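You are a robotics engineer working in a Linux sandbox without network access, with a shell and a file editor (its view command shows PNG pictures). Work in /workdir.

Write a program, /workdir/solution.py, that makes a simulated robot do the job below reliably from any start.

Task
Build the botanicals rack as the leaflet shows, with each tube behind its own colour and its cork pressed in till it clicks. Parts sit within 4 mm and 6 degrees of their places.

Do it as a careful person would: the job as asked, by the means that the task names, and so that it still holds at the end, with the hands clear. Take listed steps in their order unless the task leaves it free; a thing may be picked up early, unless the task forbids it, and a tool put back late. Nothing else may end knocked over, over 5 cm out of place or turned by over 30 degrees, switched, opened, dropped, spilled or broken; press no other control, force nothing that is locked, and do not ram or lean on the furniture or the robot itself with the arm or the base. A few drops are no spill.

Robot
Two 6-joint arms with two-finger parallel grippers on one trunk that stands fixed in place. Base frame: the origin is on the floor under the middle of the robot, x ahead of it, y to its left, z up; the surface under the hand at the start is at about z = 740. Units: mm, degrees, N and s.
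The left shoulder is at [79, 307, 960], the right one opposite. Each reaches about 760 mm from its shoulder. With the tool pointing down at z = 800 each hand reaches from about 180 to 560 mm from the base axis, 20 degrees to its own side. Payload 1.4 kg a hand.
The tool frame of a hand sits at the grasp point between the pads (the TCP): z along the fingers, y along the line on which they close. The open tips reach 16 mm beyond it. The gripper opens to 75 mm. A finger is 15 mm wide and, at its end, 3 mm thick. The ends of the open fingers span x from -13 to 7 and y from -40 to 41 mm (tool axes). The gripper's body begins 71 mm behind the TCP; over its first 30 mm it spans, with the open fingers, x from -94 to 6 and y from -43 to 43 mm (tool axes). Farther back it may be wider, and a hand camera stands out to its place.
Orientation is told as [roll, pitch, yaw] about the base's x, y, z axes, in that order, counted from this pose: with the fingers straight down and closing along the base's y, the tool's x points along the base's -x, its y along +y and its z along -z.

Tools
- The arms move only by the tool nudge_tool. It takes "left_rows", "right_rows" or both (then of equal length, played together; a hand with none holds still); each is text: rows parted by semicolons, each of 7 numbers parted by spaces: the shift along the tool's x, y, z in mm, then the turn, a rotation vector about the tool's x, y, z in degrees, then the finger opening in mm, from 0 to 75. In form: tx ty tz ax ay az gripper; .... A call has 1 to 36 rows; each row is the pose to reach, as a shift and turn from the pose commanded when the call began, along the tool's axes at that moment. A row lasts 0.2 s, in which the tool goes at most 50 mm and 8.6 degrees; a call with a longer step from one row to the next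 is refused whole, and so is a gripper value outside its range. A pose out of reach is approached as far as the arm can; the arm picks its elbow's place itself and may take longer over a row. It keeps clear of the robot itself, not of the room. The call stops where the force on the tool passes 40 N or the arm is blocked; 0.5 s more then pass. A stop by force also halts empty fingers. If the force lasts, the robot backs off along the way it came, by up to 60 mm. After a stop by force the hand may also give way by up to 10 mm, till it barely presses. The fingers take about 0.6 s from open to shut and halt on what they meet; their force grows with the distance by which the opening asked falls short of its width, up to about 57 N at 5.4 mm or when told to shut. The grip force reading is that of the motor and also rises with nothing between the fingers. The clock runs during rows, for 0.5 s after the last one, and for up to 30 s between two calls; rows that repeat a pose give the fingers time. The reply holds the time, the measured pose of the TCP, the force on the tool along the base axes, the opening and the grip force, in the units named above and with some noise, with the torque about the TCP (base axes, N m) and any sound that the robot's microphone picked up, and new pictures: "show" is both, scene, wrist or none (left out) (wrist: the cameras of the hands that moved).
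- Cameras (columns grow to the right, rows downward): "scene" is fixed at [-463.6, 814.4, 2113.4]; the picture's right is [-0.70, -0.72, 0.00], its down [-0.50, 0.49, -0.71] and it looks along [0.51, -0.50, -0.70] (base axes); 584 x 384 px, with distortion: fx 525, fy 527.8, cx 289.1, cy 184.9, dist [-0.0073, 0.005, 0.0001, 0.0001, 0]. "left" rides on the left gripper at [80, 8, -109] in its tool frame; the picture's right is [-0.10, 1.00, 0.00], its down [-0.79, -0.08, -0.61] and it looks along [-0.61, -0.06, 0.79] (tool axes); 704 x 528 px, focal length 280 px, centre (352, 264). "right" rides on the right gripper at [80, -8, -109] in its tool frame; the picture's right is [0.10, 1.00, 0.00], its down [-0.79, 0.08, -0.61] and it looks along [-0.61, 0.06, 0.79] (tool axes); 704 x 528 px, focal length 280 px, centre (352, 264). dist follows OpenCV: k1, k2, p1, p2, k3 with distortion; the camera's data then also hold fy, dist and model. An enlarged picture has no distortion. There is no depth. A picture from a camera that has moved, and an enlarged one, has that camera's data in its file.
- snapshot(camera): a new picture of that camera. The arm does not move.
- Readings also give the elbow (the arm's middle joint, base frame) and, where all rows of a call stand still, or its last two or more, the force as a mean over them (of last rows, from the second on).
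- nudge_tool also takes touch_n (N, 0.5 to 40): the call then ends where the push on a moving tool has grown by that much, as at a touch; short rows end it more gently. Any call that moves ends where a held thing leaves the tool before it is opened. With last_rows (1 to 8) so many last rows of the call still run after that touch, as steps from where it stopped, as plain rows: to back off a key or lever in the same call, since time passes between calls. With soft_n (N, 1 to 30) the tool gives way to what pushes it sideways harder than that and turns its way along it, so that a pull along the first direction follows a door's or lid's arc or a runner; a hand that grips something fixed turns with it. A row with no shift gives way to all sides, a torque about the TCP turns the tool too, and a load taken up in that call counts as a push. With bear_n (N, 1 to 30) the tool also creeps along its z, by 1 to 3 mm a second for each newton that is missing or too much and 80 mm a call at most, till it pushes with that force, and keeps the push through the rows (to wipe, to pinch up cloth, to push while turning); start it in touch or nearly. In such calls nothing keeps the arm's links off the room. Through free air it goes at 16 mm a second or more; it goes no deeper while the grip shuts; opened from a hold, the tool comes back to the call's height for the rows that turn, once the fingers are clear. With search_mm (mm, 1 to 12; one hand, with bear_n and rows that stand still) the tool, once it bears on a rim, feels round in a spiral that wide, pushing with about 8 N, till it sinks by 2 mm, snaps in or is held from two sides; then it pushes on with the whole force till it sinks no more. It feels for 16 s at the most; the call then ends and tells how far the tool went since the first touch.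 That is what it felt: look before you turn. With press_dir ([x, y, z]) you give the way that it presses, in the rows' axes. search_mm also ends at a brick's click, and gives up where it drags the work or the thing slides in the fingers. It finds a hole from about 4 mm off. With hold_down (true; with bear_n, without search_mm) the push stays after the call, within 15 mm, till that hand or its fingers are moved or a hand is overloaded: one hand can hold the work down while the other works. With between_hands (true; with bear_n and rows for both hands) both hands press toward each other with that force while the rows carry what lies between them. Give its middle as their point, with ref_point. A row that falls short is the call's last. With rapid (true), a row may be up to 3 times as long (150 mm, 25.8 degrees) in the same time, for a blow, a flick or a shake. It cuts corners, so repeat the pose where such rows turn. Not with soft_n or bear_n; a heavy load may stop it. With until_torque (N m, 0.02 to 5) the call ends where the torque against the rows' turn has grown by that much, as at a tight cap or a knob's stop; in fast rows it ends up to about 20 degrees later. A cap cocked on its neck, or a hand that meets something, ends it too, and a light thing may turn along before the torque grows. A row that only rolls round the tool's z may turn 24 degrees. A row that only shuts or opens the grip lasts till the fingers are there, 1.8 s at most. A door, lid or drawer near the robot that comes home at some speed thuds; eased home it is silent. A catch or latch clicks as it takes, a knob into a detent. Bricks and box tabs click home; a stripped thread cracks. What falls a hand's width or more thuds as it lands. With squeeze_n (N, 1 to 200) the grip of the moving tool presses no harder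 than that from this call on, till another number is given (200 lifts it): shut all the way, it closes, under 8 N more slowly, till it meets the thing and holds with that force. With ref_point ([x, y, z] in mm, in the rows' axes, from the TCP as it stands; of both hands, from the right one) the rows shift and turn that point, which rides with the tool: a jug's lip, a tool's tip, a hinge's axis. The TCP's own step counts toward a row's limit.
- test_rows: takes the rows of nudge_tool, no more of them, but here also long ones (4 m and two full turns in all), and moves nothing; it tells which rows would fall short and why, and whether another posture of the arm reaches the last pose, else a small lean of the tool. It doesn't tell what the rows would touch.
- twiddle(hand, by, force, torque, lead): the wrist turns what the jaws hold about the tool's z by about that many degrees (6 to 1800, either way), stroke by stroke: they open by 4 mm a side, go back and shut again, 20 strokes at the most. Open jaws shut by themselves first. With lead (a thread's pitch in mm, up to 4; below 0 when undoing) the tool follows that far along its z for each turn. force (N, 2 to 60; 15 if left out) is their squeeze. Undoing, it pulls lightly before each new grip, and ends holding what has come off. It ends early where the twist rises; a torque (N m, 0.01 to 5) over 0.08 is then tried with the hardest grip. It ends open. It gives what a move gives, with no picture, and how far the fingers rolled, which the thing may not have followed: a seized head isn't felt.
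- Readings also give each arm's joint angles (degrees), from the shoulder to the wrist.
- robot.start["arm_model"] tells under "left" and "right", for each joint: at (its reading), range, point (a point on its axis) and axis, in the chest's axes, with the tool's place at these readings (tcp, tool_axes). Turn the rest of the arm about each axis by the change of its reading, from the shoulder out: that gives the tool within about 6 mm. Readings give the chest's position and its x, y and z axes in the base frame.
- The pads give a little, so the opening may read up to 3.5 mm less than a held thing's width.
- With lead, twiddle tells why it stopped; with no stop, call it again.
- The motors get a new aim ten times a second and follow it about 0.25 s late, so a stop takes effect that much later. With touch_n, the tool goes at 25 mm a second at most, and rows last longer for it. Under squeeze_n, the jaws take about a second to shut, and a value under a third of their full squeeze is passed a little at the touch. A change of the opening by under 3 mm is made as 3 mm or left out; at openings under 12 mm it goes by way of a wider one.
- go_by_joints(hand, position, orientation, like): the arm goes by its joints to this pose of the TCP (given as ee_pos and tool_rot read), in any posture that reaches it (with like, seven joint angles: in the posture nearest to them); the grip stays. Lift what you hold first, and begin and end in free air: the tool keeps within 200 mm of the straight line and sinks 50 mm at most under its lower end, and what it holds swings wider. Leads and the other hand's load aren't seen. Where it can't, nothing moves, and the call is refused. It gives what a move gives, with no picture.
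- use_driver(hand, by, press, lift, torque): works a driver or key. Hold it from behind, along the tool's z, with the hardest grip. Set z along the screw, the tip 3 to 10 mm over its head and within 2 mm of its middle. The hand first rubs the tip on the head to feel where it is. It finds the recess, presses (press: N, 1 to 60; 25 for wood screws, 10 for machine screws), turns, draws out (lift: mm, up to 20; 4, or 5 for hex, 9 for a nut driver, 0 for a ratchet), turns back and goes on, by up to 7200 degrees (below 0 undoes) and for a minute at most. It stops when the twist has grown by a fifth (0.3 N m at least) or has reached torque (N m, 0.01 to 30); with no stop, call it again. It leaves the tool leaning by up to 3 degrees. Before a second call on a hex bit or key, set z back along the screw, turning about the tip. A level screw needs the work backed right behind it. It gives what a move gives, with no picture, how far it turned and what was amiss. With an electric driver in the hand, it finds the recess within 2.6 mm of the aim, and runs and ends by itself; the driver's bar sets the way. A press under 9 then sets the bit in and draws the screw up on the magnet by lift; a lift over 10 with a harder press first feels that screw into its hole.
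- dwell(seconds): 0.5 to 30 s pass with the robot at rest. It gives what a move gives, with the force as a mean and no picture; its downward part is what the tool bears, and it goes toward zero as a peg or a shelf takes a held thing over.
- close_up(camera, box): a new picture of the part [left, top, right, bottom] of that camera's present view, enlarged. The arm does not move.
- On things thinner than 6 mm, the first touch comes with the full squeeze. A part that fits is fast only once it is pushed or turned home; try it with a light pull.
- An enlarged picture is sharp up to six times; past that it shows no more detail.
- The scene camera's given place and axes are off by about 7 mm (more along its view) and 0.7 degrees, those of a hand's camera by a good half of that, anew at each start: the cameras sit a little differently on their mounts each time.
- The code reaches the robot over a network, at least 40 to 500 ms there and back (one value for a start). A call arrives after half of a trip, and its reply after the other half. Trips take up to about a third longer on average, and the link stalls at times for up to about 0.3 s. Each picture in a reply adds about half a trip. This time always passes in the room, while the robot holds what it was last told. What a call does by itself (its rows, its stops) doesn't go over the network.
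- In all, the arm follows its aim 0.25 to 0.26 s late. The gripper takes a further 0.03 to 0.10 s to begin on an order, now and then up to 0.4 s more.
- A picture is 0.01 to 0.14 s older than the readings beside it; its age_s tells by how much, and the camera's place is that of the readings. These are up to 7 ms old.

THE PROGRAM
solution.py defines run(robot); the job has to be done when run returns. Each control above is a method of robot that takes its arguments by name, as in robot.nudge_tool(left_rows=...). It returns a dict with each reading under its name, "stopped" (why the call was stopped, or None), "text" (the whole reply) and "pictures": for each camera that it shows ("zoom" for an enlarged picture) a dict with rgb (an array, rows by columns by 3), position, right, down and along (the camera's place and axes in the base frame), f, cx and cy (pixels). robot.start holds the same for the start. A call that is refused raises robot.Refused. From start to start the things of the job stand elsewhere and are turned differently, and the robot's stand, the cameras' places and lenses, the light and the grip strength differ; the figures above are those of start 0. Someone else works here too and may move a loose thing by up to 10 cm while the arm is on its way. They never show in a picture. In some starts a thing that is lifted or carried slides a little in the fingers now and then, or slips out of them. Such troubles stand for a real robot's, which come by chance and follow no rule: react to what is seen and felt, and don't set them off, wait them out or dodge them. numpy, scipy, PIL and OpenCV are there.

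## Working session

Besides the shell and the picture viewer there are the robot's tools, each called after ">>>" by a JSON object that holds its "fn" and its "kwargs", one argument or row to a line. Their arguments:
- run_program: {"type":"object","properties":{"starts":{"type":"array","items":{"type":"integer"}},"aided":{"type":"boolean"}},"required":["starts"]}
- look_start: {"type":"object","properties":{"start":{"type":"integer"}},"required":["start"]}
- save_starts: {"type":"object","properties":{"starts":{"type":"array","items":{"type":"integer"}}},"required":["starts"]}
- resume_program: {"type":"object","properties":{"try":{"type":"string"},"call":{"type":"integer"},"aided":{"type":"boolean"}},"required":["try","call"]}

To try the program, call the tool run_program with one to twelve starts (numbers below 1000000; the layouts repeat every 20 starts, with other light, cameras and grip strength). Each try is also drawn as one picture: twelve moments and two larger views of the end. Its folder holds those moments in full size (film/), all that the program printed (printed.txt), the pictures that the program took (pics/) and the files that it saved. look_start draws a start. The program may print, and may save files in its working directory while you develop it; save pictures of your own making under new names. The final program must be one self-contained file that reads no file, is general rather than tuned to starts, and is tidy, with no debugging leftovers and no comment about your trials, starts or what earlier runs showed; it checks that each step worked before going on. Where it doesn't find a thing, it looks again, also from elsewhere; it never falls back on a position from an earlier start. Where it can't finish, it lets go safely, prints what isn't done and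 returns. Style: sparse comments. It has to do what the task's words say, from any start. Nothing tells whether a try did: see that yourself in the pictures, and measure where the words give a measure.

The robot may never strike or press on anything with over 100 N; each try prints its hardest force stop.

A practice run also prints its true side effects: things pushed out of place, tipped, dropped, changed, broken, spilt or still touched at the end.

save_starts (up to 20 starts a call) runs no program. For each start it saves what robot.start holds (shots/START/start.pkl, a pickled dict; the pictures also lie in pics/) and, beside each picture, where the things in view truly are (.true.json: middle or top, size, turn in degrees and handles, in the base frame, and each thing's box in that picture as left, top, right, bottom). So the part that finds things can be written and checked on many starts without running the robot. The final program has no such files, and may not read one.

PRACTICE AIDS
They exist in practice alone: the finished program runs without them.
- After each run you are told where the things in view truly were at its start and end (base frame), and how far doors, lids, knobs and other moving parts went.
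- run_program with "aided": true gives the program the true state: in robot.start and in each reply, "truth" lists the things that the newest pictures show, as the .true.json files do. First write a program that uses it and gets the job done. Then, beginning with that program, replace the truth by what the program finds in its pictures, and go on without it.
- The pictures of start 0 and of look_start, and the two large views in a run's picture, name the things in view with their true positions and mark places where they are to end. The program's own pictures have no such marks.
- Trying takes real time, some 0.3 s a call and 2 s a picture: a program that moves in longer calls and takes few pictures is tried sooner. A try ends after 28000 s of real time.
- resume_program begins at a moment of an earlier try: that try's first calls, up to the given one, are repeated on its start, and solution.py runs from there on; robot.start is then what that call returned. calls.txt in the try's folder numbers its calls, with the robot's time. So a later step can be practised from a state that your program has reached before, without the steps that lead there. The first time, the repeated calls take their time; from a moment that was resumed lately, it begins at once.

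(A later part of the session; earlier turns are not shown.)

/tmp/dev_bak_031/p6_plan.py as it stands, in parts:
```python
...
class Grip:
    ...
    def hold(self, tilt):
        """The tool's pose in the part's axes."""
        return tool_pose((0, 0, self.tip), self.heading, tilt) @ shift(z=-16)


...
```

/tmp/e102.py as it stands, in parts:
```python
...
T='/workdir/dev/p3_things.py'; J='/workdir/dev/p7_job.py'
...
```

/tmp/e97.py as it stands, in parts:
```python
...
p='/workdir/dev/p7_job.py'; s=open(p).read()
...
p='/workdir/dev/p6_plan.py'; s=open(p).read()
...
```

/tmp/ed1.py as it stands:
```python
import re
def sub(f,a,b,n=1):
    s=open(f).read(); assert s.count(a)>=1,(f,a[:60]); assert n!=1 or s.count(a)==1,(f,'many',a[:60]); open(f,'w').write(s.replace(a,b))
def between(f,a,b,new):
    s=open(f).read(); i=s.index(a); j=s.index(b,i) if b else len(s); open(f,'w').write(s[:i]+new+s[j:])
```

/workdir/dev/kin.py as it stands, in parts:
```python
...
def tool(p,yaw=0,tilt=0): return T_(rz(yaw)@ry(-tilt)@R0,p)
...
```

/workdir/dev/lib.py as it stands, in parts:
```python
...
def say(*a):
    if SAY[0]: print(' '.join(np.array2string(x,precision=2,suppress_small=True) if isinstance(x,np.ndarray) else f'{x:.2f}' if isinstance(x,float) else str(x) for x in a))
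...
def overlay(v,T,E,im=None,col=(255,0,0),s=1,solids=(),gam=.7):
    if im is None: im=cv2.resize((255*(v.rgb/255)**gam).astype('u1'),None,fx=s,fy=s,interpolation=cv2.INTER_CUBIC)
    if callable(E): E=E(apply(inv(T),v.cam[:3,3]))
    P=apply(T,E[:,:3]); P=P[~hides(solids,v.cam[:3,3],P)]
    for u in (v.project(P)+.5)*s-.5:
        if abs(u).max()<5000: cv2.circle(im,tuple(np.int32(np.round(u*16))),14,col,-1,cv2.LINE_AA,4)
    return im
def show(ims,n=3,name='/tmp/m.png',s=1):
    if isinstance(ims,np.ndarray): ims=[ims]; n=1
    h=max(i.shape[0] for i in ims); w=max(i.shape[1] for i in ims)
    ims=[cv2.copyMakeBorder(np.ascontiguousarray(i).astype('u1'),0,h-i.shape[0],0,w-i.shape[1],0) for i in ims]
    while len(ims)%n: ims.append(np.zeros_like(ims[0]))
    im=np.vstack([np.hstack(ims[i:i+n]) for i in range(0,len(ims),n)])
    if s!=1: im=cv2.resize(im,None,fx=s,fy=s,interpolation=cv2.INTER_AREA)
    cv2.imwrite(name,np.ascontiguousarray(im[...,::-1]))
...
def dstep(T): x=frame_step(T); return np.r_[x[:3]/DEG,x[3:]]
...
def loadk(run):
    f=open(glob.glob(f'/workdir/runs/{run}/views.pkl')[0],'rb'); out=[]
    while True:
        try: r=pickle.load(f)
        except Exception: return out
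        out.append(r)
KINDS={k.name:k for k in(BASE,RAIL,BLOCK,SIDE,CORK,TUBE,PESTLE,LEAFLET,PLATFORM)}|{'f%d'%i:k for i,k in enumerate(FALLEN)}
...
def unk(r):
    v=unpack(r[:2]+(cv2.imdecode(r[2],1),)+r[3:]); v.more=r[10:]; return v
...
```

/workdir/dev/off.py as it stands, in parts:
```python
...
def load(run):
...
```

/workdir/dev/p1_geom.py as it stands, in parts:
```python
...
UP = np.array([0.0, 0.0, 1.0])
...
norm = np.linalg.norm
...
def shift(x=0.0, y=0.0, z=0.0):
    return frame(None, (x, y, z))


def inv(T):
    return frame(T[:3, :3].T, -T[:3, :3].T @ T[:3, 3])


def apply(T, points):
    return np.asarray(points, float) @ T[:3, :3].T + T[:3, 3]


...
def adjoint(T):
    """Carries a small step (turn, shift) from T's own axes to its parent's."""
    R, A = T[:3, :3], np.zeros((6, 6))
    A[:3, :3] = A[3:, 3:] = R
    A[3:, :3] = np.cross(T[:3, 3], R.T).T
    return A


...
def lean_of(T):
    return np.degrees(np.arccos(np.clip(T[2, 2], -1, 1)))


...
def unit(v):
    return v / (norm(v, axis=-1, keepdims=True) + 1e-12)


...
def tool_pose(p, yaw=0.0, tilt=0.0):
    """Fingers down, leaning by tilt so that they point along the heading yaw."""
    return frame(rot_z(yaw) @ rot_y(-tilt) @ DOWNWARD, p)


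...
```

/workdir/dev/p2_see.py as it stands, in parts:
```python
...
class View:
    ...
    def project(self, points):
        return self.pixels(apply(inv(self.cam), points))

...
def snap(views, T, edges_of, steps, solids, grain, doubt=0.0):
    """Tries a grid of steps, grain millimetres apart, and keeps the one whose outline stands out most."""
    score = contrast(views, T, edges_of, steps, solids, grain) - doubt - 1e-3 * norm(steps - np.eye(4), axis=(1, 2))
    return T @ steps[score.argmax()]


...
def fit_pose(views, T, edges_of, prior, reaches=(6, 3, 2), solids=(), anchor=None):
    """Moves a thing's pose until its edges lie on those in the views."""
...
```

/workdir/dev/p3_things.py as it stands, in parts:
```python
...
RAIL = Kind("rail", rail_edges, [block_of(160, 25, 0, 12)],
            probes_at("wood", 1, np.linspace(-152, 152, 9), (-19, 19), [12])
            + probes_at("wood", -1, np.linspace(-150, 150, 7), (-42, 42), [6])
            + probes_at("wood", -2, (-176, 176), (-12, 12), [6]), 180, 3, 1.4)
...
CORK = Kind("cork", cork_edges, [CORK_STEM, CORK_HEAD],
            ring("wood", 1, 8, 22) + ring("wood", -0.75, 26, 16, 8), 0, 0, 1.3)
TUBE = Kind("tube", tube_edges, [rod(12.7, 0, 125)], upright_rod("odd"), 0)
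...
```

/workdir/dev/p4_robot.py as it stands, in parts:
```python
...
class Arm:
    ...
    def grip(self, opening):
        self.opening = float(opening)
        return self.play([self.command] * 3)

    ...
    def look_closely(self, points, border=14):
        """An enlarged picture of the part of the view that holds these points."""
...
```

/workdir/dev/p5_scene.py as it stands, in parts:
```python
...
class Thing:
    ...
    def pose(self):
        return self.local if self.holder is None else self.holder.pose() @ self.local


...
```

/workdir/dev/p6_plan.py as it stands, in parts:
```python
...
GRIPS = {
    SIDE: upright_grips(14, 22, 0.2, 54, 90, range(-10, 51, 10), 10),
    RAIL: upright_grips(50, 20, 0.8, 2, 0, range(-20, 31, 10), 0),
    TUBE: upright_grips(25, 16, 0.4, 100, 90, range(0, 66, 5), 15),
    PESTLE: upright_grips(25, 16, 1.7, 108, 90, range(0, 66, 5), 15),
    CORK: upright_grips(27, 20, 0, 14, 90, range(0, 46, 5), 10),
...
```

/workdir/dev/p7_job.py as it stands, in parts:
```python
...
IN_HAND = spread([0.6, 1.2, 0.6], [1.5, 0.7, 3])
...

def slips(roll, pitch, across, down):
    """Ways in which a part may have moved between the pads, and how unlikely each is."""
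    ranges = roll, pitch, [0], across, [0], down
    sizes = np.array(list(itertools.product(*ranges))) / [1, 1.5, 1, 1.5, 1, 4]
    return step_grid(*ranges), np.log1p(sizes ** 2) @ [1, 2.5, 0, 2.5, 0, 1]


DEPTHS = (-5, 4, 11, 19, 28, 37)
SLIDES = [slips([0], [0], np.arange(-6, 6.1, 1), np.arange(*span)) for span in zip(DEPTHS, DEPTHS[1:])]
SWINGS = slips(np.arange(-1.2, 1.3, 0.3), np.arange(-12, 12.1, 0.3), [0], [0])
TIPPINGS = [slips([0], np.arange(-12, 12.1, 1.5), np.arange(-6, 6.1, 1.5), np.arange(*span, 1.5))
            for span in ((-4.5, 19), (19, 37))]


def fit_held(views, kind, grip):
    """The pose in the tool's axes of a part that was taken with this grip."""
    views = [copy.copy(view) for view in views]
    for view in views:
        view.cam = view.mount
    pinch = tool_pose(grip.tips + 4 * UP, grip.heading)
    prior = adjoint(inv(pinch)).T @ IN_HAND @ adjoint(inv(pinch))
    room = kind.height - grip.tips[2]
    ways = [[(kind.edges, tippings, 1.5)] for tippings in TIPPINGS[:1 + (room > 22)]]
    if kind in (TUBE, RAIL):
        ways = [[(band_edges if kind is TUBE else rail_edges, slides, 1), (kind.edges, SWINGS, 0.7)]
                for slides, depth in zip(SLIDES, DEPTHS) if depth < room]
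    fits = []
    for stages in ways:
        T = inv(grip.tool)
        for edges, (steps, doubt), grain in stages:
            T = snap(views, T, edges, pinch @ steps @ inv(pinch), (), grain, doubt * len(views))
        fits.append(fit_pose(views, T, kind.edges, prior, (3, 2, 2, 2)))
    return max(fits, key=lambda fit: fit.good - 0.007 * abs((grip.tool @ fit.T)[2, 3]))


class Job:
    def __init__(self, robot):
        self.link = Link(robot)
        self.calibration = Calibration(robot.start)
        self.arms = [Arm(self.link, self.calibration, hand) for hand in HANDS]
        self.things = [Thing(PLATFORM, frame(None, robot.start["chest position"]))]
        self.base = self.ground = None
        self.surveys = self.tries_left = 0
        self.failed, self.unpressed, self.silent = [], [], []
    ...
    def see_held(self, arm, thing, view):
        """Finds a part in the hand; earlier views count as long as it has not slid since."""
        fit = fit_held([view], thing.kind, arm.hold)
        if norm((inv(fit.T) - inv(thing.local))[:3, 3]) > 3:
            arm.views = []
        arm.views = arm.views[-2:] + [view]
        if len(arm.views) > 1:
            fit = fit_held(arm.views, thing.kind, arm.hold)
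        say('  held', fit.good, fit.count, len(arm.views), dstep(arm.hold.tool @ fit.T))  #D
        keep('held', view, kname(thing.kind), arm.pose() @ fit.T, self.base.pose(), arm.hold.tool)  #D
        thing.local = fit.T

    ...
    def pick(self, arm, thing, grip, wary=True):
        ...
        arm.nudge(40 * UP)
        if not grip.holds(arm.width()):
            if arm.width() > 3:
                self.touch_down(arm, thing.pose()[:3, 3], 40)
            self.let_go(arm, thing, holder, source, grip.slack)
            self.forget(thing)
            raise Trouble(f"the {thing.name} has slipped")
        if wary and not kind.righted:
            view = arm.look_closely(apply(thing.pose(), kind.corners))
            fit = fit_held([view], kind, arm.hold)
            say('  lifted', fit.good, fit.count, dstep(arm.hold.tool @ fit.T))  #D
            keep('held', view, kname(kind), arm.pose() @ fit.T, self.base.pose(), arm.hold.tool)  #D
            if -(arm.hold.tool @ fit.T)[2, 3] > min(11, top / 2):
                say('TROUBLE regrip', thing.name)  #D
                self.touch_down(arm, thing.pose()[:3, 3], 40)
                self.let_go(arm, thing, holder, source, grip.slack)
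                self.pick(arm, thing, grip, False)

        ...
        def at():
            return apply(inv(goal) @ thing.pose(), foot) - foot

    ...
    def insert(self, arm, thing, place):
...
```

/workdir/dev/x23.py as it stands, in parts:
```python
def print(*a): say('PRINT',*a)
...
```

```bash
cd /workdir; cat > /tmp/e112.py <<'EOF'
import sys; sys.path.insert(0,'/tmp')
from ed1 import *
f='/workdir/dev/p7_job.py'
sub(f,'def slips(roll, pitch, across, down):','def slips(roll, pitch, across, down, weight=1.0):')
sub(f,'np.log1p(sizes ** 2) @','weight * np.log1p(sizes ** 2) @')
sub(f,'''            for span in ((-4.5, 19), (19, 37))]
''','''            for span in ((-4.5, 19), (19, 37))]
TWISTS = [slips([0], sign * np.arange(9, 14, 1.5), np.arange(-7.5, 8, 1.5), np.arange(-1.5, 11, 1.5), 0.1)
          for sign in (-1, 1)]
''')
sub(f,'for tippings in TIPPINGS[:1 + (room > 22)]]','for tippings in TIPPINGS[:1 + (room > 22)] + TWISTS]')
sub(f,'''    return max(fits, key=lambda fit: fit.good - 0.007 * abs((grip.tool @ fit.T)[2, 3]))
''','''    return max(fits, key=lambda fit: fit.good - 0.007 * abs(grip.tool @ fit.T)[2, 3] - 0.015 * lean_of(grip.tool @ fit.T))
''')
EOF
python3 /tmp/e112.py; cat > /tmp/t120.py <<'EOF'
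import sys; sys.path.insert(0,'/workdir/dev')
from lib import *
for k in sys.argv[1:]:
    G=[]
    for run,i,r in pickle.load(open(f'/tmp/held_{k}.pkl','rb')):
        v=unk(r); kind=KINDS[k]; grip=GRIPS[kind][0].at(v.more[3]); pinch = tool_pose(grip.tips + 4 * UP, grip.heading)
        f=fit_held([v],kind,grip); d=dstep(inv(pinch)@grip.tool@f.T@pinch); G.append(f.good)
        if abs(d[1])>4 or abs(d[3])>4 or abs(d[5])>4 or f.good<.6: print(k,run[:3],run[-3:],i,round(grip.tilt),'%.2f'%f.good,d[[1,3,5]].round(1))
    print(k,np.percentile(G,[2,10,50]))
EOF
(OMP_NUM_THREADS=1 python3 /tmp/t120.py cork >/tmp/o1 & OMP_NUM_THREADS=1 python3 /tmp/t120.py side pestle >/tmp/o2; wait); cat /tmp/o1 /tmp/o2
```

```text
cork 040 150 80 30 0.54 [ 0.3 -1.   1.7]
cork 040 150 83 30 0.56 [ 0.4 -0.9  1.6]
cork 040 153 106 20 0.59 [-0.2  3.  -2.1]
cork 040 154 96 15 0.53 [-0.3  0.6  0.4]
cork 040 154 104 10 0.53 [0.5 0.7 1. ]
cork 040 155 79 40 0.56 [ 0.3 -0.8  1.4]
cork 040 155 80 40 0.59 [ 0.3 -1.1  1.6]
cork 040 155 82 40 0.50 [ 0.5 -1.   1.6]
cork 040 155 86 30 0.47 [ 0.1 -1.1  1.7]
cork 040 155 92 20 0.47 [-0.1  0.7  1.3]
cork 040 155 104 10 0.58 [-0.2  0.5  0.8]
cork 040 155 105 10 0.47 [-0.1  0.5  0.8]
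cork 040 155 106 10 0.53 [0.2 0.5 0.9]
cork 040 161 118 10 0.53 [ 0.2  1.3 -0.9]
cork 040 161 119 10 0.40 [ 0.1  0.9 -0.6]
cork 042 158 104 30 0.58 [0.4 0.7 0.1]
cork 043 170 95 15 0.58 [-0.1  0.6  1.1]
cork 043 170 96 15 0.43 [-0.2  0.9  0.3]
cork 043 175 91 30 0.41 [-0.2 -1.2  1.2]
cork 043 178 82 25 0.50 [-0.3  0.6 -0.1]
cork 043 178 98 45 0.59 [-0.8  0.9 -0.3]
cork 043 178 100 45 0.56 [-0.7  1.1 -0.2]
cork 043 179 93 20 0.34 [ 9.  -2.5  1. ]
cork 043 192 119 20 0.59 [-0.5 -0.   0.3]
cork [0.53 0.76 0.91]
side 040 150 17 40 0.91 [ 9.3 -1.5 -2. ]
side 040 161 15 10 0.53 [ 1.7  0.2 -0.3]
side 040 161 17 10 0.51 [ 1.6  0.2 -0.4]
side 042 171 14 40 0.74 [-2.2 -6.1  3.2]
side 042 171 15 40 0.68 [-1.6 -5.3  3.2]
side 042 171 16 40 0.78 [-1.6 -5.4  3.1]
side 042 171 17 40 0.60 [-1.7 -5.6  3.2]
side 043 162 14 20 0.88 [-0.3 -1.2 22.4]
side 043 162 17 20 1.00 [-10.3   7.    4.1]
side 043 162 18 20 0.96 [-9.1  5.5  5.1]
side 043 162 28 20 0.91 [-10.3   7.1   4.1]
side 043 162 29 20 0.88 [-10.4   7.1   4.1]
side 043 162 30 20 0.88 [-10.4   7.1   4.1]
side 043 162 38 20 0.98 [-10.4   6.8   4.2]
side 043 174 26 30 0.75 [ 9.2 -9.   3.7]
side 043 174 27 30 0.83 [10.4 -5.5  3.4]
side 043 178 28 10 0.57 [ 1.4  0.5 -0.4]
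side [0.65 0.73 0.86]
pestle 040 150 107 25 0.74 [ 9.1 -3.   4.2]
pestle 040 150 108 25 0.78 [ 4.6 -0.4  1.5]
pestle 042 169 106 60 0.82 [ 1.6 -0.1 -4.3]
pestle 042 169 107 60 0.67 [ 0.4  0.1 -4.3]
pestle 042 169 108 60 0.90 [ 1.6 -0.2 -4.3]
pestle [0.67 0.74 0.82]
```

```bash
cd /workdir; cat > /tmp/t121.py <<'EOF'
import sys; sys.path.insert(0,'/workdir/dev')
from lib import *
ims=[]
for k,keys in (('cork',[('040','155',82),('040','161',119),('043','179',93),('043','175',91)]),('side',[('043','174',26),('043','174',27),('040','161',15),('040','150',17)])):
    H={(run[:3],run[-3:],i):r for run,i,r in pickle.load(open(f'/tmp/held_{k}.pkl','rb'))}
    for key in keys:
        v=unk(H[key]); K=KINDS[k]; grip=GRIPS[K][0].at(v.more[3]); f=fit_held([v],K,grip); v.cam=v.mount; s=1.2 if k=='cork' else 1
        im=overlay(v,f.T,K.edges,s=s); c=np.int32(v.project(apply(f.T,np.array([[0,0,K.height*.5]])))[0]*s)
        ims.append(cv2.getRectSubPix(im,(340,500),(float(c[0]),float(c[1]))))
show(ims,4)
EOF
python3 /tmp/t121.py; grep "held \|lifted" runs/043_start174/log.txt | sed -n 4,9p;  grep "held \|lifted" runs/040_start150/log.txt | sed -n 1,5p
```

```text
  held 0.87 257 3 [0.0 0.2 -0.1 -0.1 -0.3 -0.2]
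  lifted 0.80 97 [0.2 -0.6 -0.2 0.6 -0.4 0.8]
  held 0.75 96 1 [-0.3 -0.3 0.1 0.5 -0.4 0.2]
  lifted 0.58 65 [0.3 0.1 -0.0 -0.1 1.2 0.4]
  held 0.69 67 1 [-1.4 -0.1 -0.1 -0.2 -0.3 -3.1]
  held 0.73 132 2 [-1.3 -0.1 -0.1 -0.2 -0.2 -3.1]
  held 0.78 85 1 [-2.0 0.2 -0.1 -0.4 -2.5 1.8]
  held 0.73 79 1 [-3.6 0.2 0.1 -0.4 -3.6 1.9]
  held 0.78 158 2 [-4.2 0.3 0.1 -0.5 -4.5 1.9]
  held 0.82 236 3 [-4.4 0.2 0.1 -0.5 -4.5 1.8]
  held 0.99 71 1 [0.4 0.3 0.1 -0.1 -0.1 0.4]
```

View /tmp/m.png

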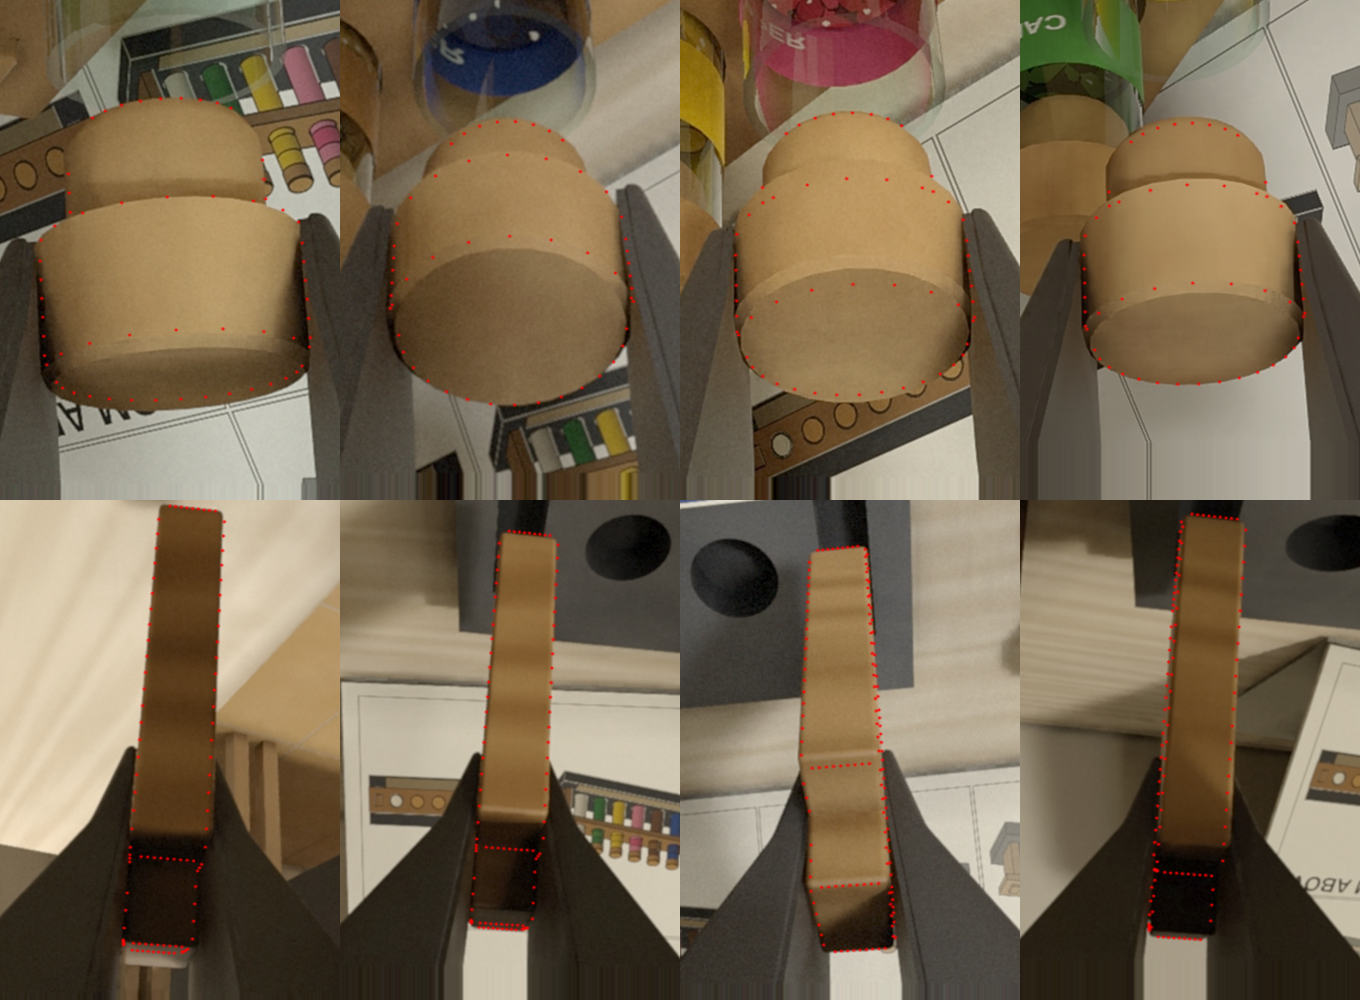

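```bash
cd /workdir; cat > /tmp/t122.py <<'EOF'
import sys; sys.path.insert(0,'/workdir/dev')
from lib import *
k=sys.argv[1]; kind=KINDS[k]; R=[]
FINE=slips([0],[0],np.arange(-4.5,4.6,.3),np.arange(-3.6,3.7,.3),.3)
for run,i,r in pickle.load(open(f'/tmp/held_{k}.pkl','rb'))[::int(sys.argv[2])]:
    v=unk(r); grip=GRIPS[kind][0].at(v.more[3]); pinch = tool_pose(grip.tips + 4 * UP, grip.heading); v.cam=v.mount
    prior = adjoint(inv(pinch)).T @ IN_HAND @ adjoint(inv(pinch)); steps,doubt=TIPPINGS[0]
    T=snap([v],inv(grip.tool),kind.edges,pinch@steps@inv(pinch),(),1.5,doubt)
    S=[T]+[snap([v],T,kind.edges,pinch@FINE[0]@inv(pinch),(),g,FINE[1]) for g in (.4,.8)]
    F=[fit_pose([v],T,kind.edges,prior,(3,2,2,2)) for T in S]
    ray=unit(apply(F[0].T,[0,0,kind.height/2])-v.cam[:3,3])
    A=[fit_pose([v],shift(*(s*ray))@F[0].T,kind.edges,prior,(3,2,2,2)) for s in (-5,-2.5,0,2.5,5)]
    F.append(max(zip(A,(.06,.03,0,.03,.06)),key=lambda p:p[0].good-p[1])[0])
    f=F[0]
    for _ in range(3): f=fit_pose([v],f.T,kind.edges,prior,(4,3,2,2))
    F.append(f)
    R.append([np.r_[f.good,dstep(inv(pinch)@grip.tool@f.T@pinch)[[1,3,5]]] for f in F])
    if F[0].good<.56: print(k,run[:3],run[-3:],i,round(grip.tilt),*[x.round(1) for x in R[-1]])
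R=np.array(R)
for j in range(R.shape[1]): print(k,j,np.percentile(R[:,j,0],[2,10,25,50]),np.percentile(R[:,j,2],[2,16,50,84,98]),np.percentile(R[:,j,1],[2,16,50,84,98]))
EOF
(OMP_NUM_THREADS=1 python3 /tmp/t122.py cork 1 >/tmp/o1 & OMP_NUM_THREADS=1 python3 /tmp/t122.py side 1 >/tmp/o2; wait); cat /tmp/o1 /tmp/o2
```

```text
cork 040 150 80 30 [ 0.5  0.3 -1.   1.7] [ 0.9 -0.4  1.9 -0.2] [ 0.9 -0.4  1.7 -0.1] [ 0.9 -0.3  1.9 -0.2] [ 0.9 -0.2  1.6 -0. ]
cork 040 150 83 30 [ 0.6  0.4 -0.9  1.6] [ 1.  -0.2  2.1 -0.3] [ 1.  -0.2  1.7 -0.1] [ 1.  -0.1  2.1 -0.3] [ 1.  -0.   1.9 -0.2]
cork 040 154 96 15 [ 0.5 -0.3  0.6  0.4] [ 0.8 -0.5  1.7 -0.8] [ 0.8 -0.5  1.6 -0.7] [ 0.8 -0.6  1.7 -0.8] [ 0.8 -0.8  1.9 -1. ]
cork 040 154 104 10 [0.5 0.5 0.7 1. ] [ 0.9  0.1  2.5 -1.2] [ 0.9  0.1  2.6 -1.2] [ 0.9  0.2  2.5 -1.2] [ 0.9  0.1  2.5 -1.2]
cork 040 155 82 40 [ 0.5  0.5 -1.   1.6] [ 0.9 -0.5  3.  -0.1] [ 0.9 -0.6  2.7 -0. ] [ 0.9 -0.5  2.7 -0. ] [ 0.5  0.7 -0.5  1.4]
cork 040 155 86 30 [ 0.5  0.1 -1.1  1.7] [ 0.9 -0.6  2.4 -0.6] [ 0.9 -0.7  2.1 -0.5] [ 0.9 -0.6  2.2 -0.5] [ 0.5  0.1 -0.4  1.2]
cork 040 155 92 20 [ 0.5 -0.1  0.7  1.3] [ 0.8 -0.4  2.5 -0.4] [ 0.8 -0.4  2.4 -0.3] [ 0.7 -0.5  2.7 -0.5] [ 0.7 -0.6  2.7 -0.5]
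cork 040 155 105 10 [ 0.5 -0.1  0.5  0.8] [ 0.9 -0.4  2.4 -1.7] [ 0.9 -0.4  2.2 -1.5] [ 0.9 -0.3  2.9 -2.1] [ 0.8 -0.6  2.2 -1.4]
cork 040 155 106 10 [0.5 0.2 0.5 0.9] [ 0.8 -0.3  2.7 -1.9] [ 0.8 -0.3  2.7 -1.9] [ 0.9 -0.1  3.  -2.2] [ 0.8 -0.3  2.4 -1.6]
cork 040 161 118 10 [ 0.5  0.2  1.3 -0.9] [ 0.8  0.1  2.3 -1.8] [ 0.7  0.1  2.2 -1.7] [ 0.8  0.1  2.5 -2. ] [ 0.8  0.1  2.3 -1.8]
cork 040 161 119 10 [ 0.4  0.1  0.9 -0.6] [ 0.8 -0.   2.5 -2.1] [ 0.8  0.1  2.3 -1.8] [ 0.8  0.1  2.1 -1.6] [ 0.8  0.1  2.4 -2. ]
cork 043 170 96 15 [ 0.4 -0.2  0.9  0.3] [ 0.8  0.4  3.3 -1.5] [ 0.8  0.3  3.4 -1.6] [ 0.8  0.3  2.9 -1.2] [ 0.7 -0.   2.5 -0.8]
cork 043 175 91 30 [ 0.4 -0.2 -1.2  1.2] [ 0.9 -0.4  2.1 -0.2] [ 0.9 -0.4  1.8 -0. ] [ 0.9 -0.5  2.  -0.1] [ 0.9 -0.6  2.  -0.1]
cork 043 178 82 25 [ 0.5 -0.3  0.6 -0.1] [ 0.9  0.1  3.2 -1.6] [ 0.9  0.2  2.9 -1.4] [ 0.9  0.1  3.1 -1.5] [ 0.9  0.2  3.1 -1.6]
cork 043 179 93 20 [ 0.2 -0.   1.4 -3.4] [ 0.6  0.5  6.4 -7.1] [ 0.7  0.4  6.8 -7.5] [ 0.6  0.5  6.2 -7. ] [ 0.2 -0.1  1.3 -3.3]
cork 0 [0.53 0.76 0.85 0.91] [-0.67  0.32  0.97  1.53  2.11] [-0.7  -0.39 -0.07  0.29  0.5 ]
cork 1 [0.71 0.81 0.87 0.92] [-0.28  0.48  1.25  2.04  3.25] [-0.68 -0.42 -0.06  0.29  0.63]
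cork 2 [0.72 0.8  0.87 0.91] [-0.4   0.39  1.13  1.83  2.85] [-0.71 -0.43 -0.08  0.25  0.56]
cork 3 [0.75 0.83 0.88 0.93] [-0.26  0.53  1.26  2.06  3.08] [-0.88 -0.51 -0.07  0.37  0.73]
cork 4 [0.73 0.81 0.87 0.92] [-0.35  0.46  1.23  1.97  2.9 ] [-0.97 -0.57 -0.07  0.4   0.73]
side 040 161 15 10 [ 0.5  1.7  0.2 -0.3] [ 0.7  1.5  0.5 -0.6] [ 0.7  1.5  0.5 -0.6] [ 0.6  1.7  0.2 -0.3] [ 0.7  1.7  0.2 -0.3]
side 040 161 17 10 [ 0.5  1.6  0.2 -0.4] [ 0.7  1.4  0.6 -0.7] [ 0.7  1.4  0.6 -0.7] [ 0.8  1.8 -0.  -0.1] [ 0.7  1.7  0.1 -0.3]
side 0 [0.63 0.71 0.78 0.85] [-2.07 -0.42  0.28  0.92  2.52] [-1.65 -0.49  0.02  0.81  2.03]
side 1 [0.61 0.71 0.78 0.86] [-2.24 -0.71  0.27  0.99  3.03] [-1.65 -0.48 -0.    1.05  1.71]
side 2 [0.63 0.71 0.79 0.86] [-2.13 -0.61  0.3   0.98  2.96] [-1.67 -0.48 -0.    0.77  1.94]
side 3 [0.7  0.77 0.84 0.89] [-3.34 -0.55  0.3   1.7   3.82] [-1.63 -0.73 -0.01  0.77  2.2 ]
side 4 [0.65 0.73 0.8  0.87] [-2.42 -0.53  0.33  1.05  3.12] [-1.65 -0.58  0.    0.86  2.4 ]
```

```bash
cd /workdir; cat > /tmp/e113.py <<'EOF'
import sys; sys.path.insert(0,'/tmp')
from ed1 import *
f='/workdir/dev/p7_job.py'
between(f,'def fit_held','class Job','''def fit_held(views, kind, grip, last=None):
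    """The pose in the tool's axes of a part that was taken with this grip; last is where it was seen before."""
    views = [copy.copy(view) for view in views]
    for view in views:
        view.cam = view.mount
    pinch = tool_pose(grip.tips + 4 * UP, grip.heading)
    prior = adjoint(inv(pinch)).T @ IN_HAND @ adjoint(inv(pinch))
    room = kind.height - grip.tips[2]

    def attempt(stages, handicap=0.0, T=inv(grip.tool)):
        for edges, (steps, doubt), grain in stages:
            T = snap(views, T, edges, pinch @ steps @ inv(pinch), (), grain, doubt * len(views))
        fit = fit_pose(views, T, kind.edges, prior, (3, 2, 2, 2))
        return fit.good - handicap - 0.007 * abs(grip.tool @ fit.T)[2, 3], fit

    if kind in (TUBE, RAIL):
        fits = [attempt([(band_edges if kind is TUBE else rail_edges, slides, 1), (kind.edges, SWINGS, 0.7)])
                for slides, depth in zip(SLIDES, DEPTHS) if depth < room]
    else:
        trims = [(kind.edges, TRIMS, 0.5)] * (kind is CORK)
        fits = [attempt([(kind.edges, tippings, 1.5)] + trims) for tippings in TIPPINGS[:1 + (room > 22)]]
        fits += [attempt([(kind.edges, twists, 1.5)] + trims, 0.18) for twists in TWISTS]
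        if last is not None and lean_of(grip.tool @ last) > 7:
            fits.append(attempt([], 0.08, last))
    return max(fits, key=lambda pair: pair[0])[1]


''')
sub(f,'''          for sign in (-1, 1)]
''','''          for sign in (-1, 1)]
TRIMS = slips([0], [0], np.arange(-4.5, 4.6, 0.3), np.arange(-3.6, 3.7, 0.3), 0.3)
''')
sub(f,'''        fit = fit_held([view], thing.kind, arm.hold)
        if norm(''','''        fit = fit_held([view], thing.kind, arm.hold, thing.local)
        if norm(''')
sub(f,'fit = fit_held(arm.views, thing.kind, arm.hold)','fit = fit_held(arm.views, thing.kind, arm.hold, fit.T)')
EOF
python3 /tmp/e113.py; cat > /tmp/t123.py <<'EOF'
import sys; sys.path.insert(0,'/workdir/dev')
from lib import *
k='cork'; last=None; G=[]
for run,i,r in pickle.load(open(f'/tmp/held_{k}.pkl','rb')):
    if not run.startswith('043'): continue
    v=unk(r); kind=KINDS[k]; grip=GRIPS[kind][0].at(v.more[3]); pinch = tool_pose(grip.tips + 4 * UP, grip.heading)
    f=fit_held([v],kind,grip); d=dstep(inv(pinch)@grip.tool@f.T@pinch); old=dstep(inv(pinch)@grip.tool@inv(v.cam@inv(v.mount))@v.more[1]@pinch)
    if last is None or abs(last-grip.tool).max()>1e-6: G.append([run[-3:],i,round(grip.tilt),[],0])
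    last=grip.tool; G[-1][3].append((f.good,d[3],d[5])); G[-1][4]=old[3]
for run,i,t,L,old in G:
    L=np.array(L)
    if run in('170','174','177','178','179','183'): print(run,i,t,'old %.1f'%old,L[:,1].round(1),L[:,2].round(1),L[:,0].round(1))
EOF
python3 /tmp/t123.py; for s in 170 174 177 178 179 183; do echo $s $(grep "blocked" runs/043_start$s/log.txt | tail -3); done
```

```text
170 75 35 old -0.5 [0.6 0.6 0.6 0.8] [-0.3 -0.2 -0.2 -0.3] [1.  0.9 1.  1. ]
170 81 30 old -0.5 [1.3 1.5 1.8 1.7] [ 0.  -0.  -0.2 -0.1] [0.9 1.  0.9 0.9]
170 87 25 old -0.0 [1.4 1.9 1.9 1.9] [-0.4 -0.7 -0.7 -0.7] [0.9 0.8 0.9 0.9]
170 93 15 old 0.2 [1.8 1.9 2.1 3.3] [-0.2 -0.3 -0.6 -1.5] [0.9 0.8 0.8 0.8]
170 100 10 old -0.6 [0.8 0.7 1.  0.9] [0.3 0.4 0.1 0.1] [1.  0.9 0.8 0.8]
174 91 25 old -0.5 [1.1 1.2 1.4 1.4] [-0.1 -0.2 -0.3 -0.4] [1.  1.  1.  0.9]
174 98 20 old -0.5 [0.8 0.9 1.5 0.8] [-0.3 -0.4 -0.9 -0.3] [1.  1.  0.8 0.7]
174 104 15 old 0.1 [0.6 2.2 1.5 1.2] [-0.2 -1.9 -1.2 -0.8] [1.  0.7 0.8 0.9]
174 110 15 old -0.2 [0.7 1.2 1.5 1.2] [-1.4 -1.9 -2.2 -1.9] [1.  0.8 0.8 0.8]
174 116 10 old -1.0 [-0.1  0.2  0.3  0.7] [-0.6 -1.  -1.1 -1.5] [1.  0.9 0.9 0.9]
177 73 15 old -0.1 [1.3 1.4 1.6 1.7] [-0.8 -0.8 -1.  -1.1] [1.  1.  0.9 1. ]
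177 80 35 old 0.2 [0.6 0.5 0.7 0.8] [-0.   0.1 -0.  -0.1] [0.9 1.  1.  1. ]
177 86 30 old -0.4 [1.1 1.4 1.6 1.7] [-0.4 -0.5 -0.6 -0.7] [1.  0.9 1.  1. ]
177 92 25 old -0.5 [1.1 1.1 1.4 1.5] [-0.4 -0.4 -0.5 -0.5] [1. 1. 1. 1.]
177 98 20 old -0.4 [1.1 1.  1.2 1.4] [-0.3 -0.2 -0.3 -0.5] [1.  0.9 0.9 0.8]
178 82 25 old 0.9 [3.  2.7 3.3 3.1 2.7 2.9 3. ] [-1.5 -1.1 -1.5 -1.4 -1.2 -1.3 -1.4] [0.9 1.  1.  0.9 1.  0.9 1. ]
178 98 45 old 3.1 [4.1 3.5 3.9 4.1] [-0.9 -0.7 -0.8 -0.9] [0.8 0.9 0.8 0.9]
178 105 45 old 1.1 [0.6 0.5 0.8 0.8] [-0.4 -0.3 -0.4 -0.4] [0.9 1.  1.  1. ]
178 111 40 old 0.4 [1.9 1.1 1.4 1.6] [-0.2  0.  -0.  -0.1] [1.  0.9 0.9 1. ]
178 118 30 old 0.3 [1.  1.7 2.1 1.7] [-0.  -0.4 -0.6 -0.4] [0.9 0.8 0.9 0.9]
179 78 30 old 0.6 [2.6 2.8 2.7 2.7] [-0.3 -0.2 -0.2 -0.3] [0.9 1.  0.9 0.9]
179 84 30 old -0.6 [1.4 1.4 1.4 1.5] [-0.1 -0.1 -0.1 -0.2] [1.  0.9 0.9 0.9]
179 90 20 old -1.0 [0.3 0.2 0.5 6.4] [-0.6 -0.5 -0.8 -7.1] [1.  0.9 0.8 0.6]
179 96 15 old -0.5 [0.8 0.9 1.  1.6] [ 0.5  0.3  0.3 -0.2] [1.  0.9 0.9 0.9]
179 103 15 old 0.5 [1.7 2.1 2.2 2.1] [-0.1 -0.5 -0.6 -0.5] [0.9 1.  0.9 0.9]
183 73 10 old -0.3 [1.1 1.1 1.4 1.6] [-0.5 -0.5 -0.8 -1. ] [0.9 1.  0.9 0.9]
183 79 10 old 0.2 [1.7 1.7 1.7 2.1] [-0.5 -0.4 -0.5 -0.8] [0.9 1.  0.9 0.9]
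183 86 35 old -0.0 [0.3 0.2 0.4 0.6] [-0.  -0.  -0.1 -0.2] [0.9 0.9 1.  0.9]
183 92 30 old -0.2 [1.7 2.1 2.  2.1] [-0.5 -0.7 -0.7 -0.8] [0.9 1.  1.  1. ]
183 98 20 old 0.7 [0.9 1.1 3.  2.2] [-0.9 -0.9 -2.7 -1.9] [1.  1.  0.8 0.9]
170 @42 blocked @50 blocked @97 blocked
174 @30 blocked @95 blocked
177 @18 blocked @41 blocked @77 blocked
178 @86 blocked @102 blocked @115 blocked
179 @53 blocked @100 blocked @113 blocked
183 @18 blocked @26 blocked @83 blocked
```

```bash
cd /workdir; cat > /tmp/t124.py <<'EOF'
import sys; sys.path.insert(0,'/workdir/dev')
from lib import *
K=loadk('043_start179'); ims=[]
v=unk(K[92]); grip=GRIPS[CORK][0].at(v.more[3]); T=fit_held([v],CORK,grip).T
for i in (92,93):
    v=unk(K[i]); print(v.f,v.centre,v.width); v.cam=v.mount; ims.append(overlay(v,T,CORK.edges))
show(ims,2)
EOF
python3 /tmp/t124.py; L=$(grep -n "@92 held" runs/043_start179/log.txt | cut -d: -f1); sed -n "$L,$((L+38))p" runs/043_start179/log.txt | grep -v "refind\|rack\|settle" | cut -c1-150
```

```text
1025.5 [329.5 479.8] 25.7
1070.1 [328.5 473.9] 25.7
  @92 held
  at 20 [-0.0 -0.1 0.0 0.8 -1.0 31.6]
   TRUE cork [504.0 31.0 898.0] -109.00 [884.0, 911.0]
 #600 l 6 [2.1 1.7 7.6 -0.0 -0.5 -0.0 0.0]  -> [502.3 28.9 917.2] F [1.4 -0.6 1.3] w 25.70  
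 #601 snapshot 
 #602 close_up 
  mounted pink 0.76 151 [-0.9 0.6 0.0 0.3 0.5 0.8]
  held 0.78 99 3 [-0.7 0.0 0.0 0.2 0.8 0.1]
  @93 held
  at 9 [-0.5 0.1 0.1 0.3 2.3 20.3]
   creep [0.3 2.3 18.3] [-0.9 -0.2 0.4] [-0.5 0.1 0.1]
   TRUE cork [503.0 32.0 891.0] -109.00 [878.0, 904.0]
 #603 l 5 [2.6 0.2 2.2 0.0 0.0 0.0 0.0]  -> [500.8 30.0 910.9] F [2.7 -1.2 0.4] w 25.70  
   creep [-0.0 0.5 11.8] [-1.0 -0.0 3.7] [-0.7 0.2 0.2]
   TRUE cork [502.0 32.0 888.0] -109.00 [875.0, 902.0]
 #604 l 5 [1.4 -0.1 2.7 0.0 0.0 0.0 0.0]  -> [500.6 30.6 908.3] F [0.3 -1.7 0.2] w 25.70  
   creep [0.0 0.1 9.2] [-0.7 0.2 3.3] [-0.6 0.2 0.1]
   TRUE cork [502.0 32.0 886.0] -109.00 [873.0, 900.0]
 #605 l 5 [1.1 0.0 2.8 0.0 0.0 0.0 0.0]  -> [500.8 30.8 905.8] F [1.4 -0.7 0.5] w 25.70  
   creep [0.1 0.2 6.8] [-0.4 0.1 2.8] [-0.5 0.2 0.1]
   TRUE cork [503.0 32.0 884.0] -109.00 [871.0, 897.0]
 #606 l 5 [1.2 0.0 2.7 0.0 0.0 0.0 0.0]  -> [501.1 30.6 903.9] F [1.5 -1.4 0.1] w 25.70  
   creep [0.1 0.5 4.9] [-0.5 -0.4 1.7] [-0.5 0.2 0.1]
   TRUE cork [502.0 33.0 879.0] -109.00 [866.0, 892.0]
 #607 l 5 [1.4 0.0 2.7 0.0 0.0 0.0 0.0]  -> [500.3 30.4 899.1] F [2.6 -1.4 -0.4] w 25.70  
   creep [0.1 -0.1 0.0] [-1.2 -0.2 3.5] [-0.6 0.2 0.1]
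 #608 l 5 [1.0 0.0 2.8 0.0 0.0 0.0 0.0]  -> [501.4 30.3 897.5] F [1.5 -0.8 -0.5] w 25.70  
   creep [0.0 0.9 -1.5] [-0.8 -1.1 2.1] [-0.5 0.2 0.1]
   TRUE cork [503.0 32.0 877.0] -109.00 [864.0, 891.0]
 #609 l 5 [1.7 -0.0 2.5 0.0 0.0 0.0 0.0]  -> [501.3 30.1 897.1] F [2.5 -0.1 1.5] w 25.70  
   creep [0.1 1.2 -1.7] [-1.0 -1.8 -0.5] [-0.2 0.2 0.1]
 #610 l 5 [1.9 0.0 2.5 0.0 0.0 0.0 0.0]  -> [501.6 30.3 896.8] F [1.7 -1.5 3.3] w 25.70  
   creep [0.2 1.6 -1.8] [-0.8 -2.8 -3.2] [0.2 0.2 0.1]
 #611 l 5 [1.8 0.1 2.5 0.0 0.0 0.0 0.0]  -> [501.7 30.5 896.4] F [-1.6 0.0 2.0] w 25.70  
 #612 l 5 [2.2 -0.1 1.8 0.0 0.5 -0.0 0.0]  -> [500.8 30.6 896.7] F [-1.1 0.6 0.9] w 25.70  
   lean [-2.7 3.2 -8.5] -0.29
```

View /tmp/m.png

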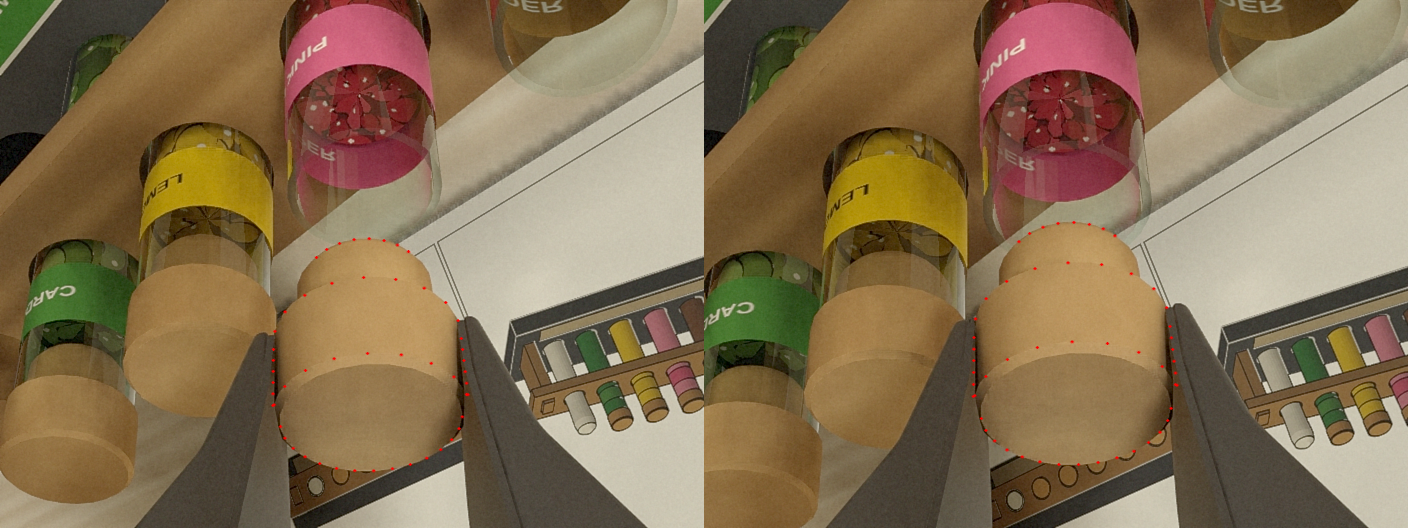

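```bash
cd /workdir; cat > /tmp/e114.py <<'EOF'
import sys; sys.path.insert(0,'/tmp')
from ed1 import *
f='/workdir/dev/p7_job.py'
sub(f,'def fit_held(views, kind, grip, last=None):','def fit_held(views, kind, grip, last):')
sub(f,'''        if last is not None and lean_of(grip.tool @ last) > 7:
            fits.append(attempt([], 0.08, last))
    return max(fits, key=lambda pair: pair[0])[1]''','''    return max(fits + [attempt([], 0.0, last)], key=lambda pair: pair[0])[1]''')
sub(f,'arm.views = arm.views[-2:] + [view]','arm.views = arm.views[-3:] + [view]')
between(f,'''            view = arm.look_closely(apply(thing.pose(), kind.corners))
            fit = fit_held([view], kind, arm.hold)''',"                say('TROUBLE regrip'",'''            self.see_held(arm, thing, arm.look_closely(apply(thing.pose(), kind.corners)))
            if -(arm.hold.tool @ thing.local)[2, 3] > min(11, top / 2):
''')
EOF
python3 /tmp/e114.py; cat > /tmp/t125.py <<'EOF'
import sys; sys.path.insert(0,'/workdir/dev')
from lib import *
for k in sys.argv[1:]:
  last=None; G=[]; kind=KINDS[k]
  for run,i,r in pickle.load(open(f'/tmp/held_{k}.pkl','rb')):
    if run[:3] not in('042','043'): continue
    v=unk(r); grip=GRIPS[kind][0].at(v.more[3]); pinch = tool_pose(grip.tips + 4 * UP, grip.heading)
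    if last is None or abs(last-grip.tool).max()>1e-6: G.append([run[:3]+run[-4:],i,round(grip.tilt),[],0]); local=inv(grip.tool); views=[]
    last=grip.tool
    f=fit_held([v],kind,grip,local)
    if norm((inv(f.T)-inv(local))[:3,3])>3: views=[]
    views=views[-3:]+[v]
    if len(views)>1: f=fit_held(views,kind,grip,f.T)
    local=f.T; d=dstep(inv(pinch)@grip.tool@f.T@pinch); O=inv(v.cam@inv(v.mount))@v.more[1]
    G[-1][3].append((f.good,len(views),*d[[1,3,5]])); G[-1][4]=dstep(inv(O)@f.T)
  D=np.array([g[4] for g in G]); print(k,len(G),'new-old median',np.median(D,0),'sd',D.std(0))
  for run,i,t,L,d in G:
    L=np.array(L)
    if abs(d-np.median(D,0))[3:].max()>2 or (L[1:,1]==1).any(): print(' ',run,i,t,'diff',d[3:].round(1),' '.join('%.2f/%d(%.0f %.0f %.0f)'%tuple(l) for l in L[:7]))
EOF
(OMP_NUM_THREADS=1 python3 /tmp/t125.py cork side pestle >/tmp/o1 & OMP_NUM_THREADS=1 python3 /tmp/t125.py tube rail >/tmp/o2; wait); cat /tmp/o1 /tmp/o2
```

```text
cork 100 new-old median [ 1.12 -0.02  0.   -0.07 -1.33  0.54] sd [0.65 0.1  0.   0.13 0.44 0.32]
side 52 new-old median [ 0.04 -0.01 -0.01  0.02  0.03  0.  ] sd [0.88 0.09 0.11 0.06 0.35 0.88]
  043t162 17 20 diff [ 0.  -1.2  4. ] 1.00/1(-10 7 4) 0.93/2(-10 7 4) 0.94/3(-10 7 4) 0.91/4(-10 7 4) 0.91/4(-10 7 4) 0.89/4(-10 7 4) 0.88/4(-10 7 4)
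  043t162 50 10 diff [ 0.  -0.9  2.2] 0.89/1(-0 1 -2) 0.76/2(-0 0 0) 0.92/3(-1 2 -2) 0.92/4(-1 2 -2)
  043t173 22 10 diff [ 0.1  0.9 -2.2] 0.90/1(-1 -0 -0) 0.94/2(-0 -1 -0)
  043t174 26 30 diff [ 0.  -0.3 -0.1] 0.63/1(-1 -1 -0) 0.69/1(1 -1 3) 0.86/2(2 -2 3) 0.86/3(2 -2 3)
  043t178 22 10 diff [ 0.  0. -0.] 0.97/1(0 0 -0) 0.96/1(-3 0 3)
  043t178 27 10 diff [-0.3  1.2 -2.7] 0.89/1(1 0 0) 0.78/2(1 1 -0) 0.82/3(1 1 -0) 0.77/4(1 1 -0)
pestle 22 new-old median [-0.1  -0.02 -0.    0.02 -0.19  0.02] sd [0.6  0.18 0.   0.27 1.07 5.31]
  042t162 108 60 diff [ 0.1 -0.5 24.8] 0.88/1(1 1 0)
  042t162 111 60 diff [ 0.9 -3.  -4.8] 0.83/1(0 0 2) 0.89/2(1 1 2) 0.89/3(1 1 2) 0.86/4(1 0 2)
  042t167 106 15 diff [ 0.5 -1.2  2.9] 0.80/1(-0 1 -1) 0.88/2(-0 2 -2) 0.87/3(-0 2 -2) 0.87/4(-0 2 -2)
  042t169 106 60 diff [-0.6 -4.   2.4] 0.82/1(2 -0 -4) 0.87/2(2 -0 -4) 0.87/3(2 -1 -4) 0.88/4(2 -1 -4)
tube 101 new-old median [ 0.01 -0.02 -0.    0.04 -0.03  0.04] sd [0.27 0.07 0.   0.12 0.43 0.16]
  042t162 70 15 diff [ 0.4  2.1 -0.2] 0.96/1(0 1 -1) 0.91/2(0 1 -1) 0.91/3(0 1 -1) 0.89/4(0 1 -1)
  042t166 38 45 diff [0.1 2.3 0.8] 0.64/1(-1 0 2) 0.67/2(-3 1 1) 0.69/3(-3 2 1) 0.68/4(-4 2 1)
  043t162 115 15 diff [ 0.3  2.1 -0.2] 0.96/1(0 1 -0) 0.87/2(-0 1 -0) 0.84/3(-0 1 -0) 0.83/4(-0 1 -0)
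rail 21 new-old median [-0.01 -0.01  0.01 -0.01 -0.01  0.02] sd [0.23 0.08 0.03 0.06 0.05 0.1 ]
  042t167 31 0 diff [-0.  -0.1  0. ] 0.99/1(1 1 0) 0.95/1(0 1 5) 0.95/2(0 1 5) 0.95/3(1 1 5)
```

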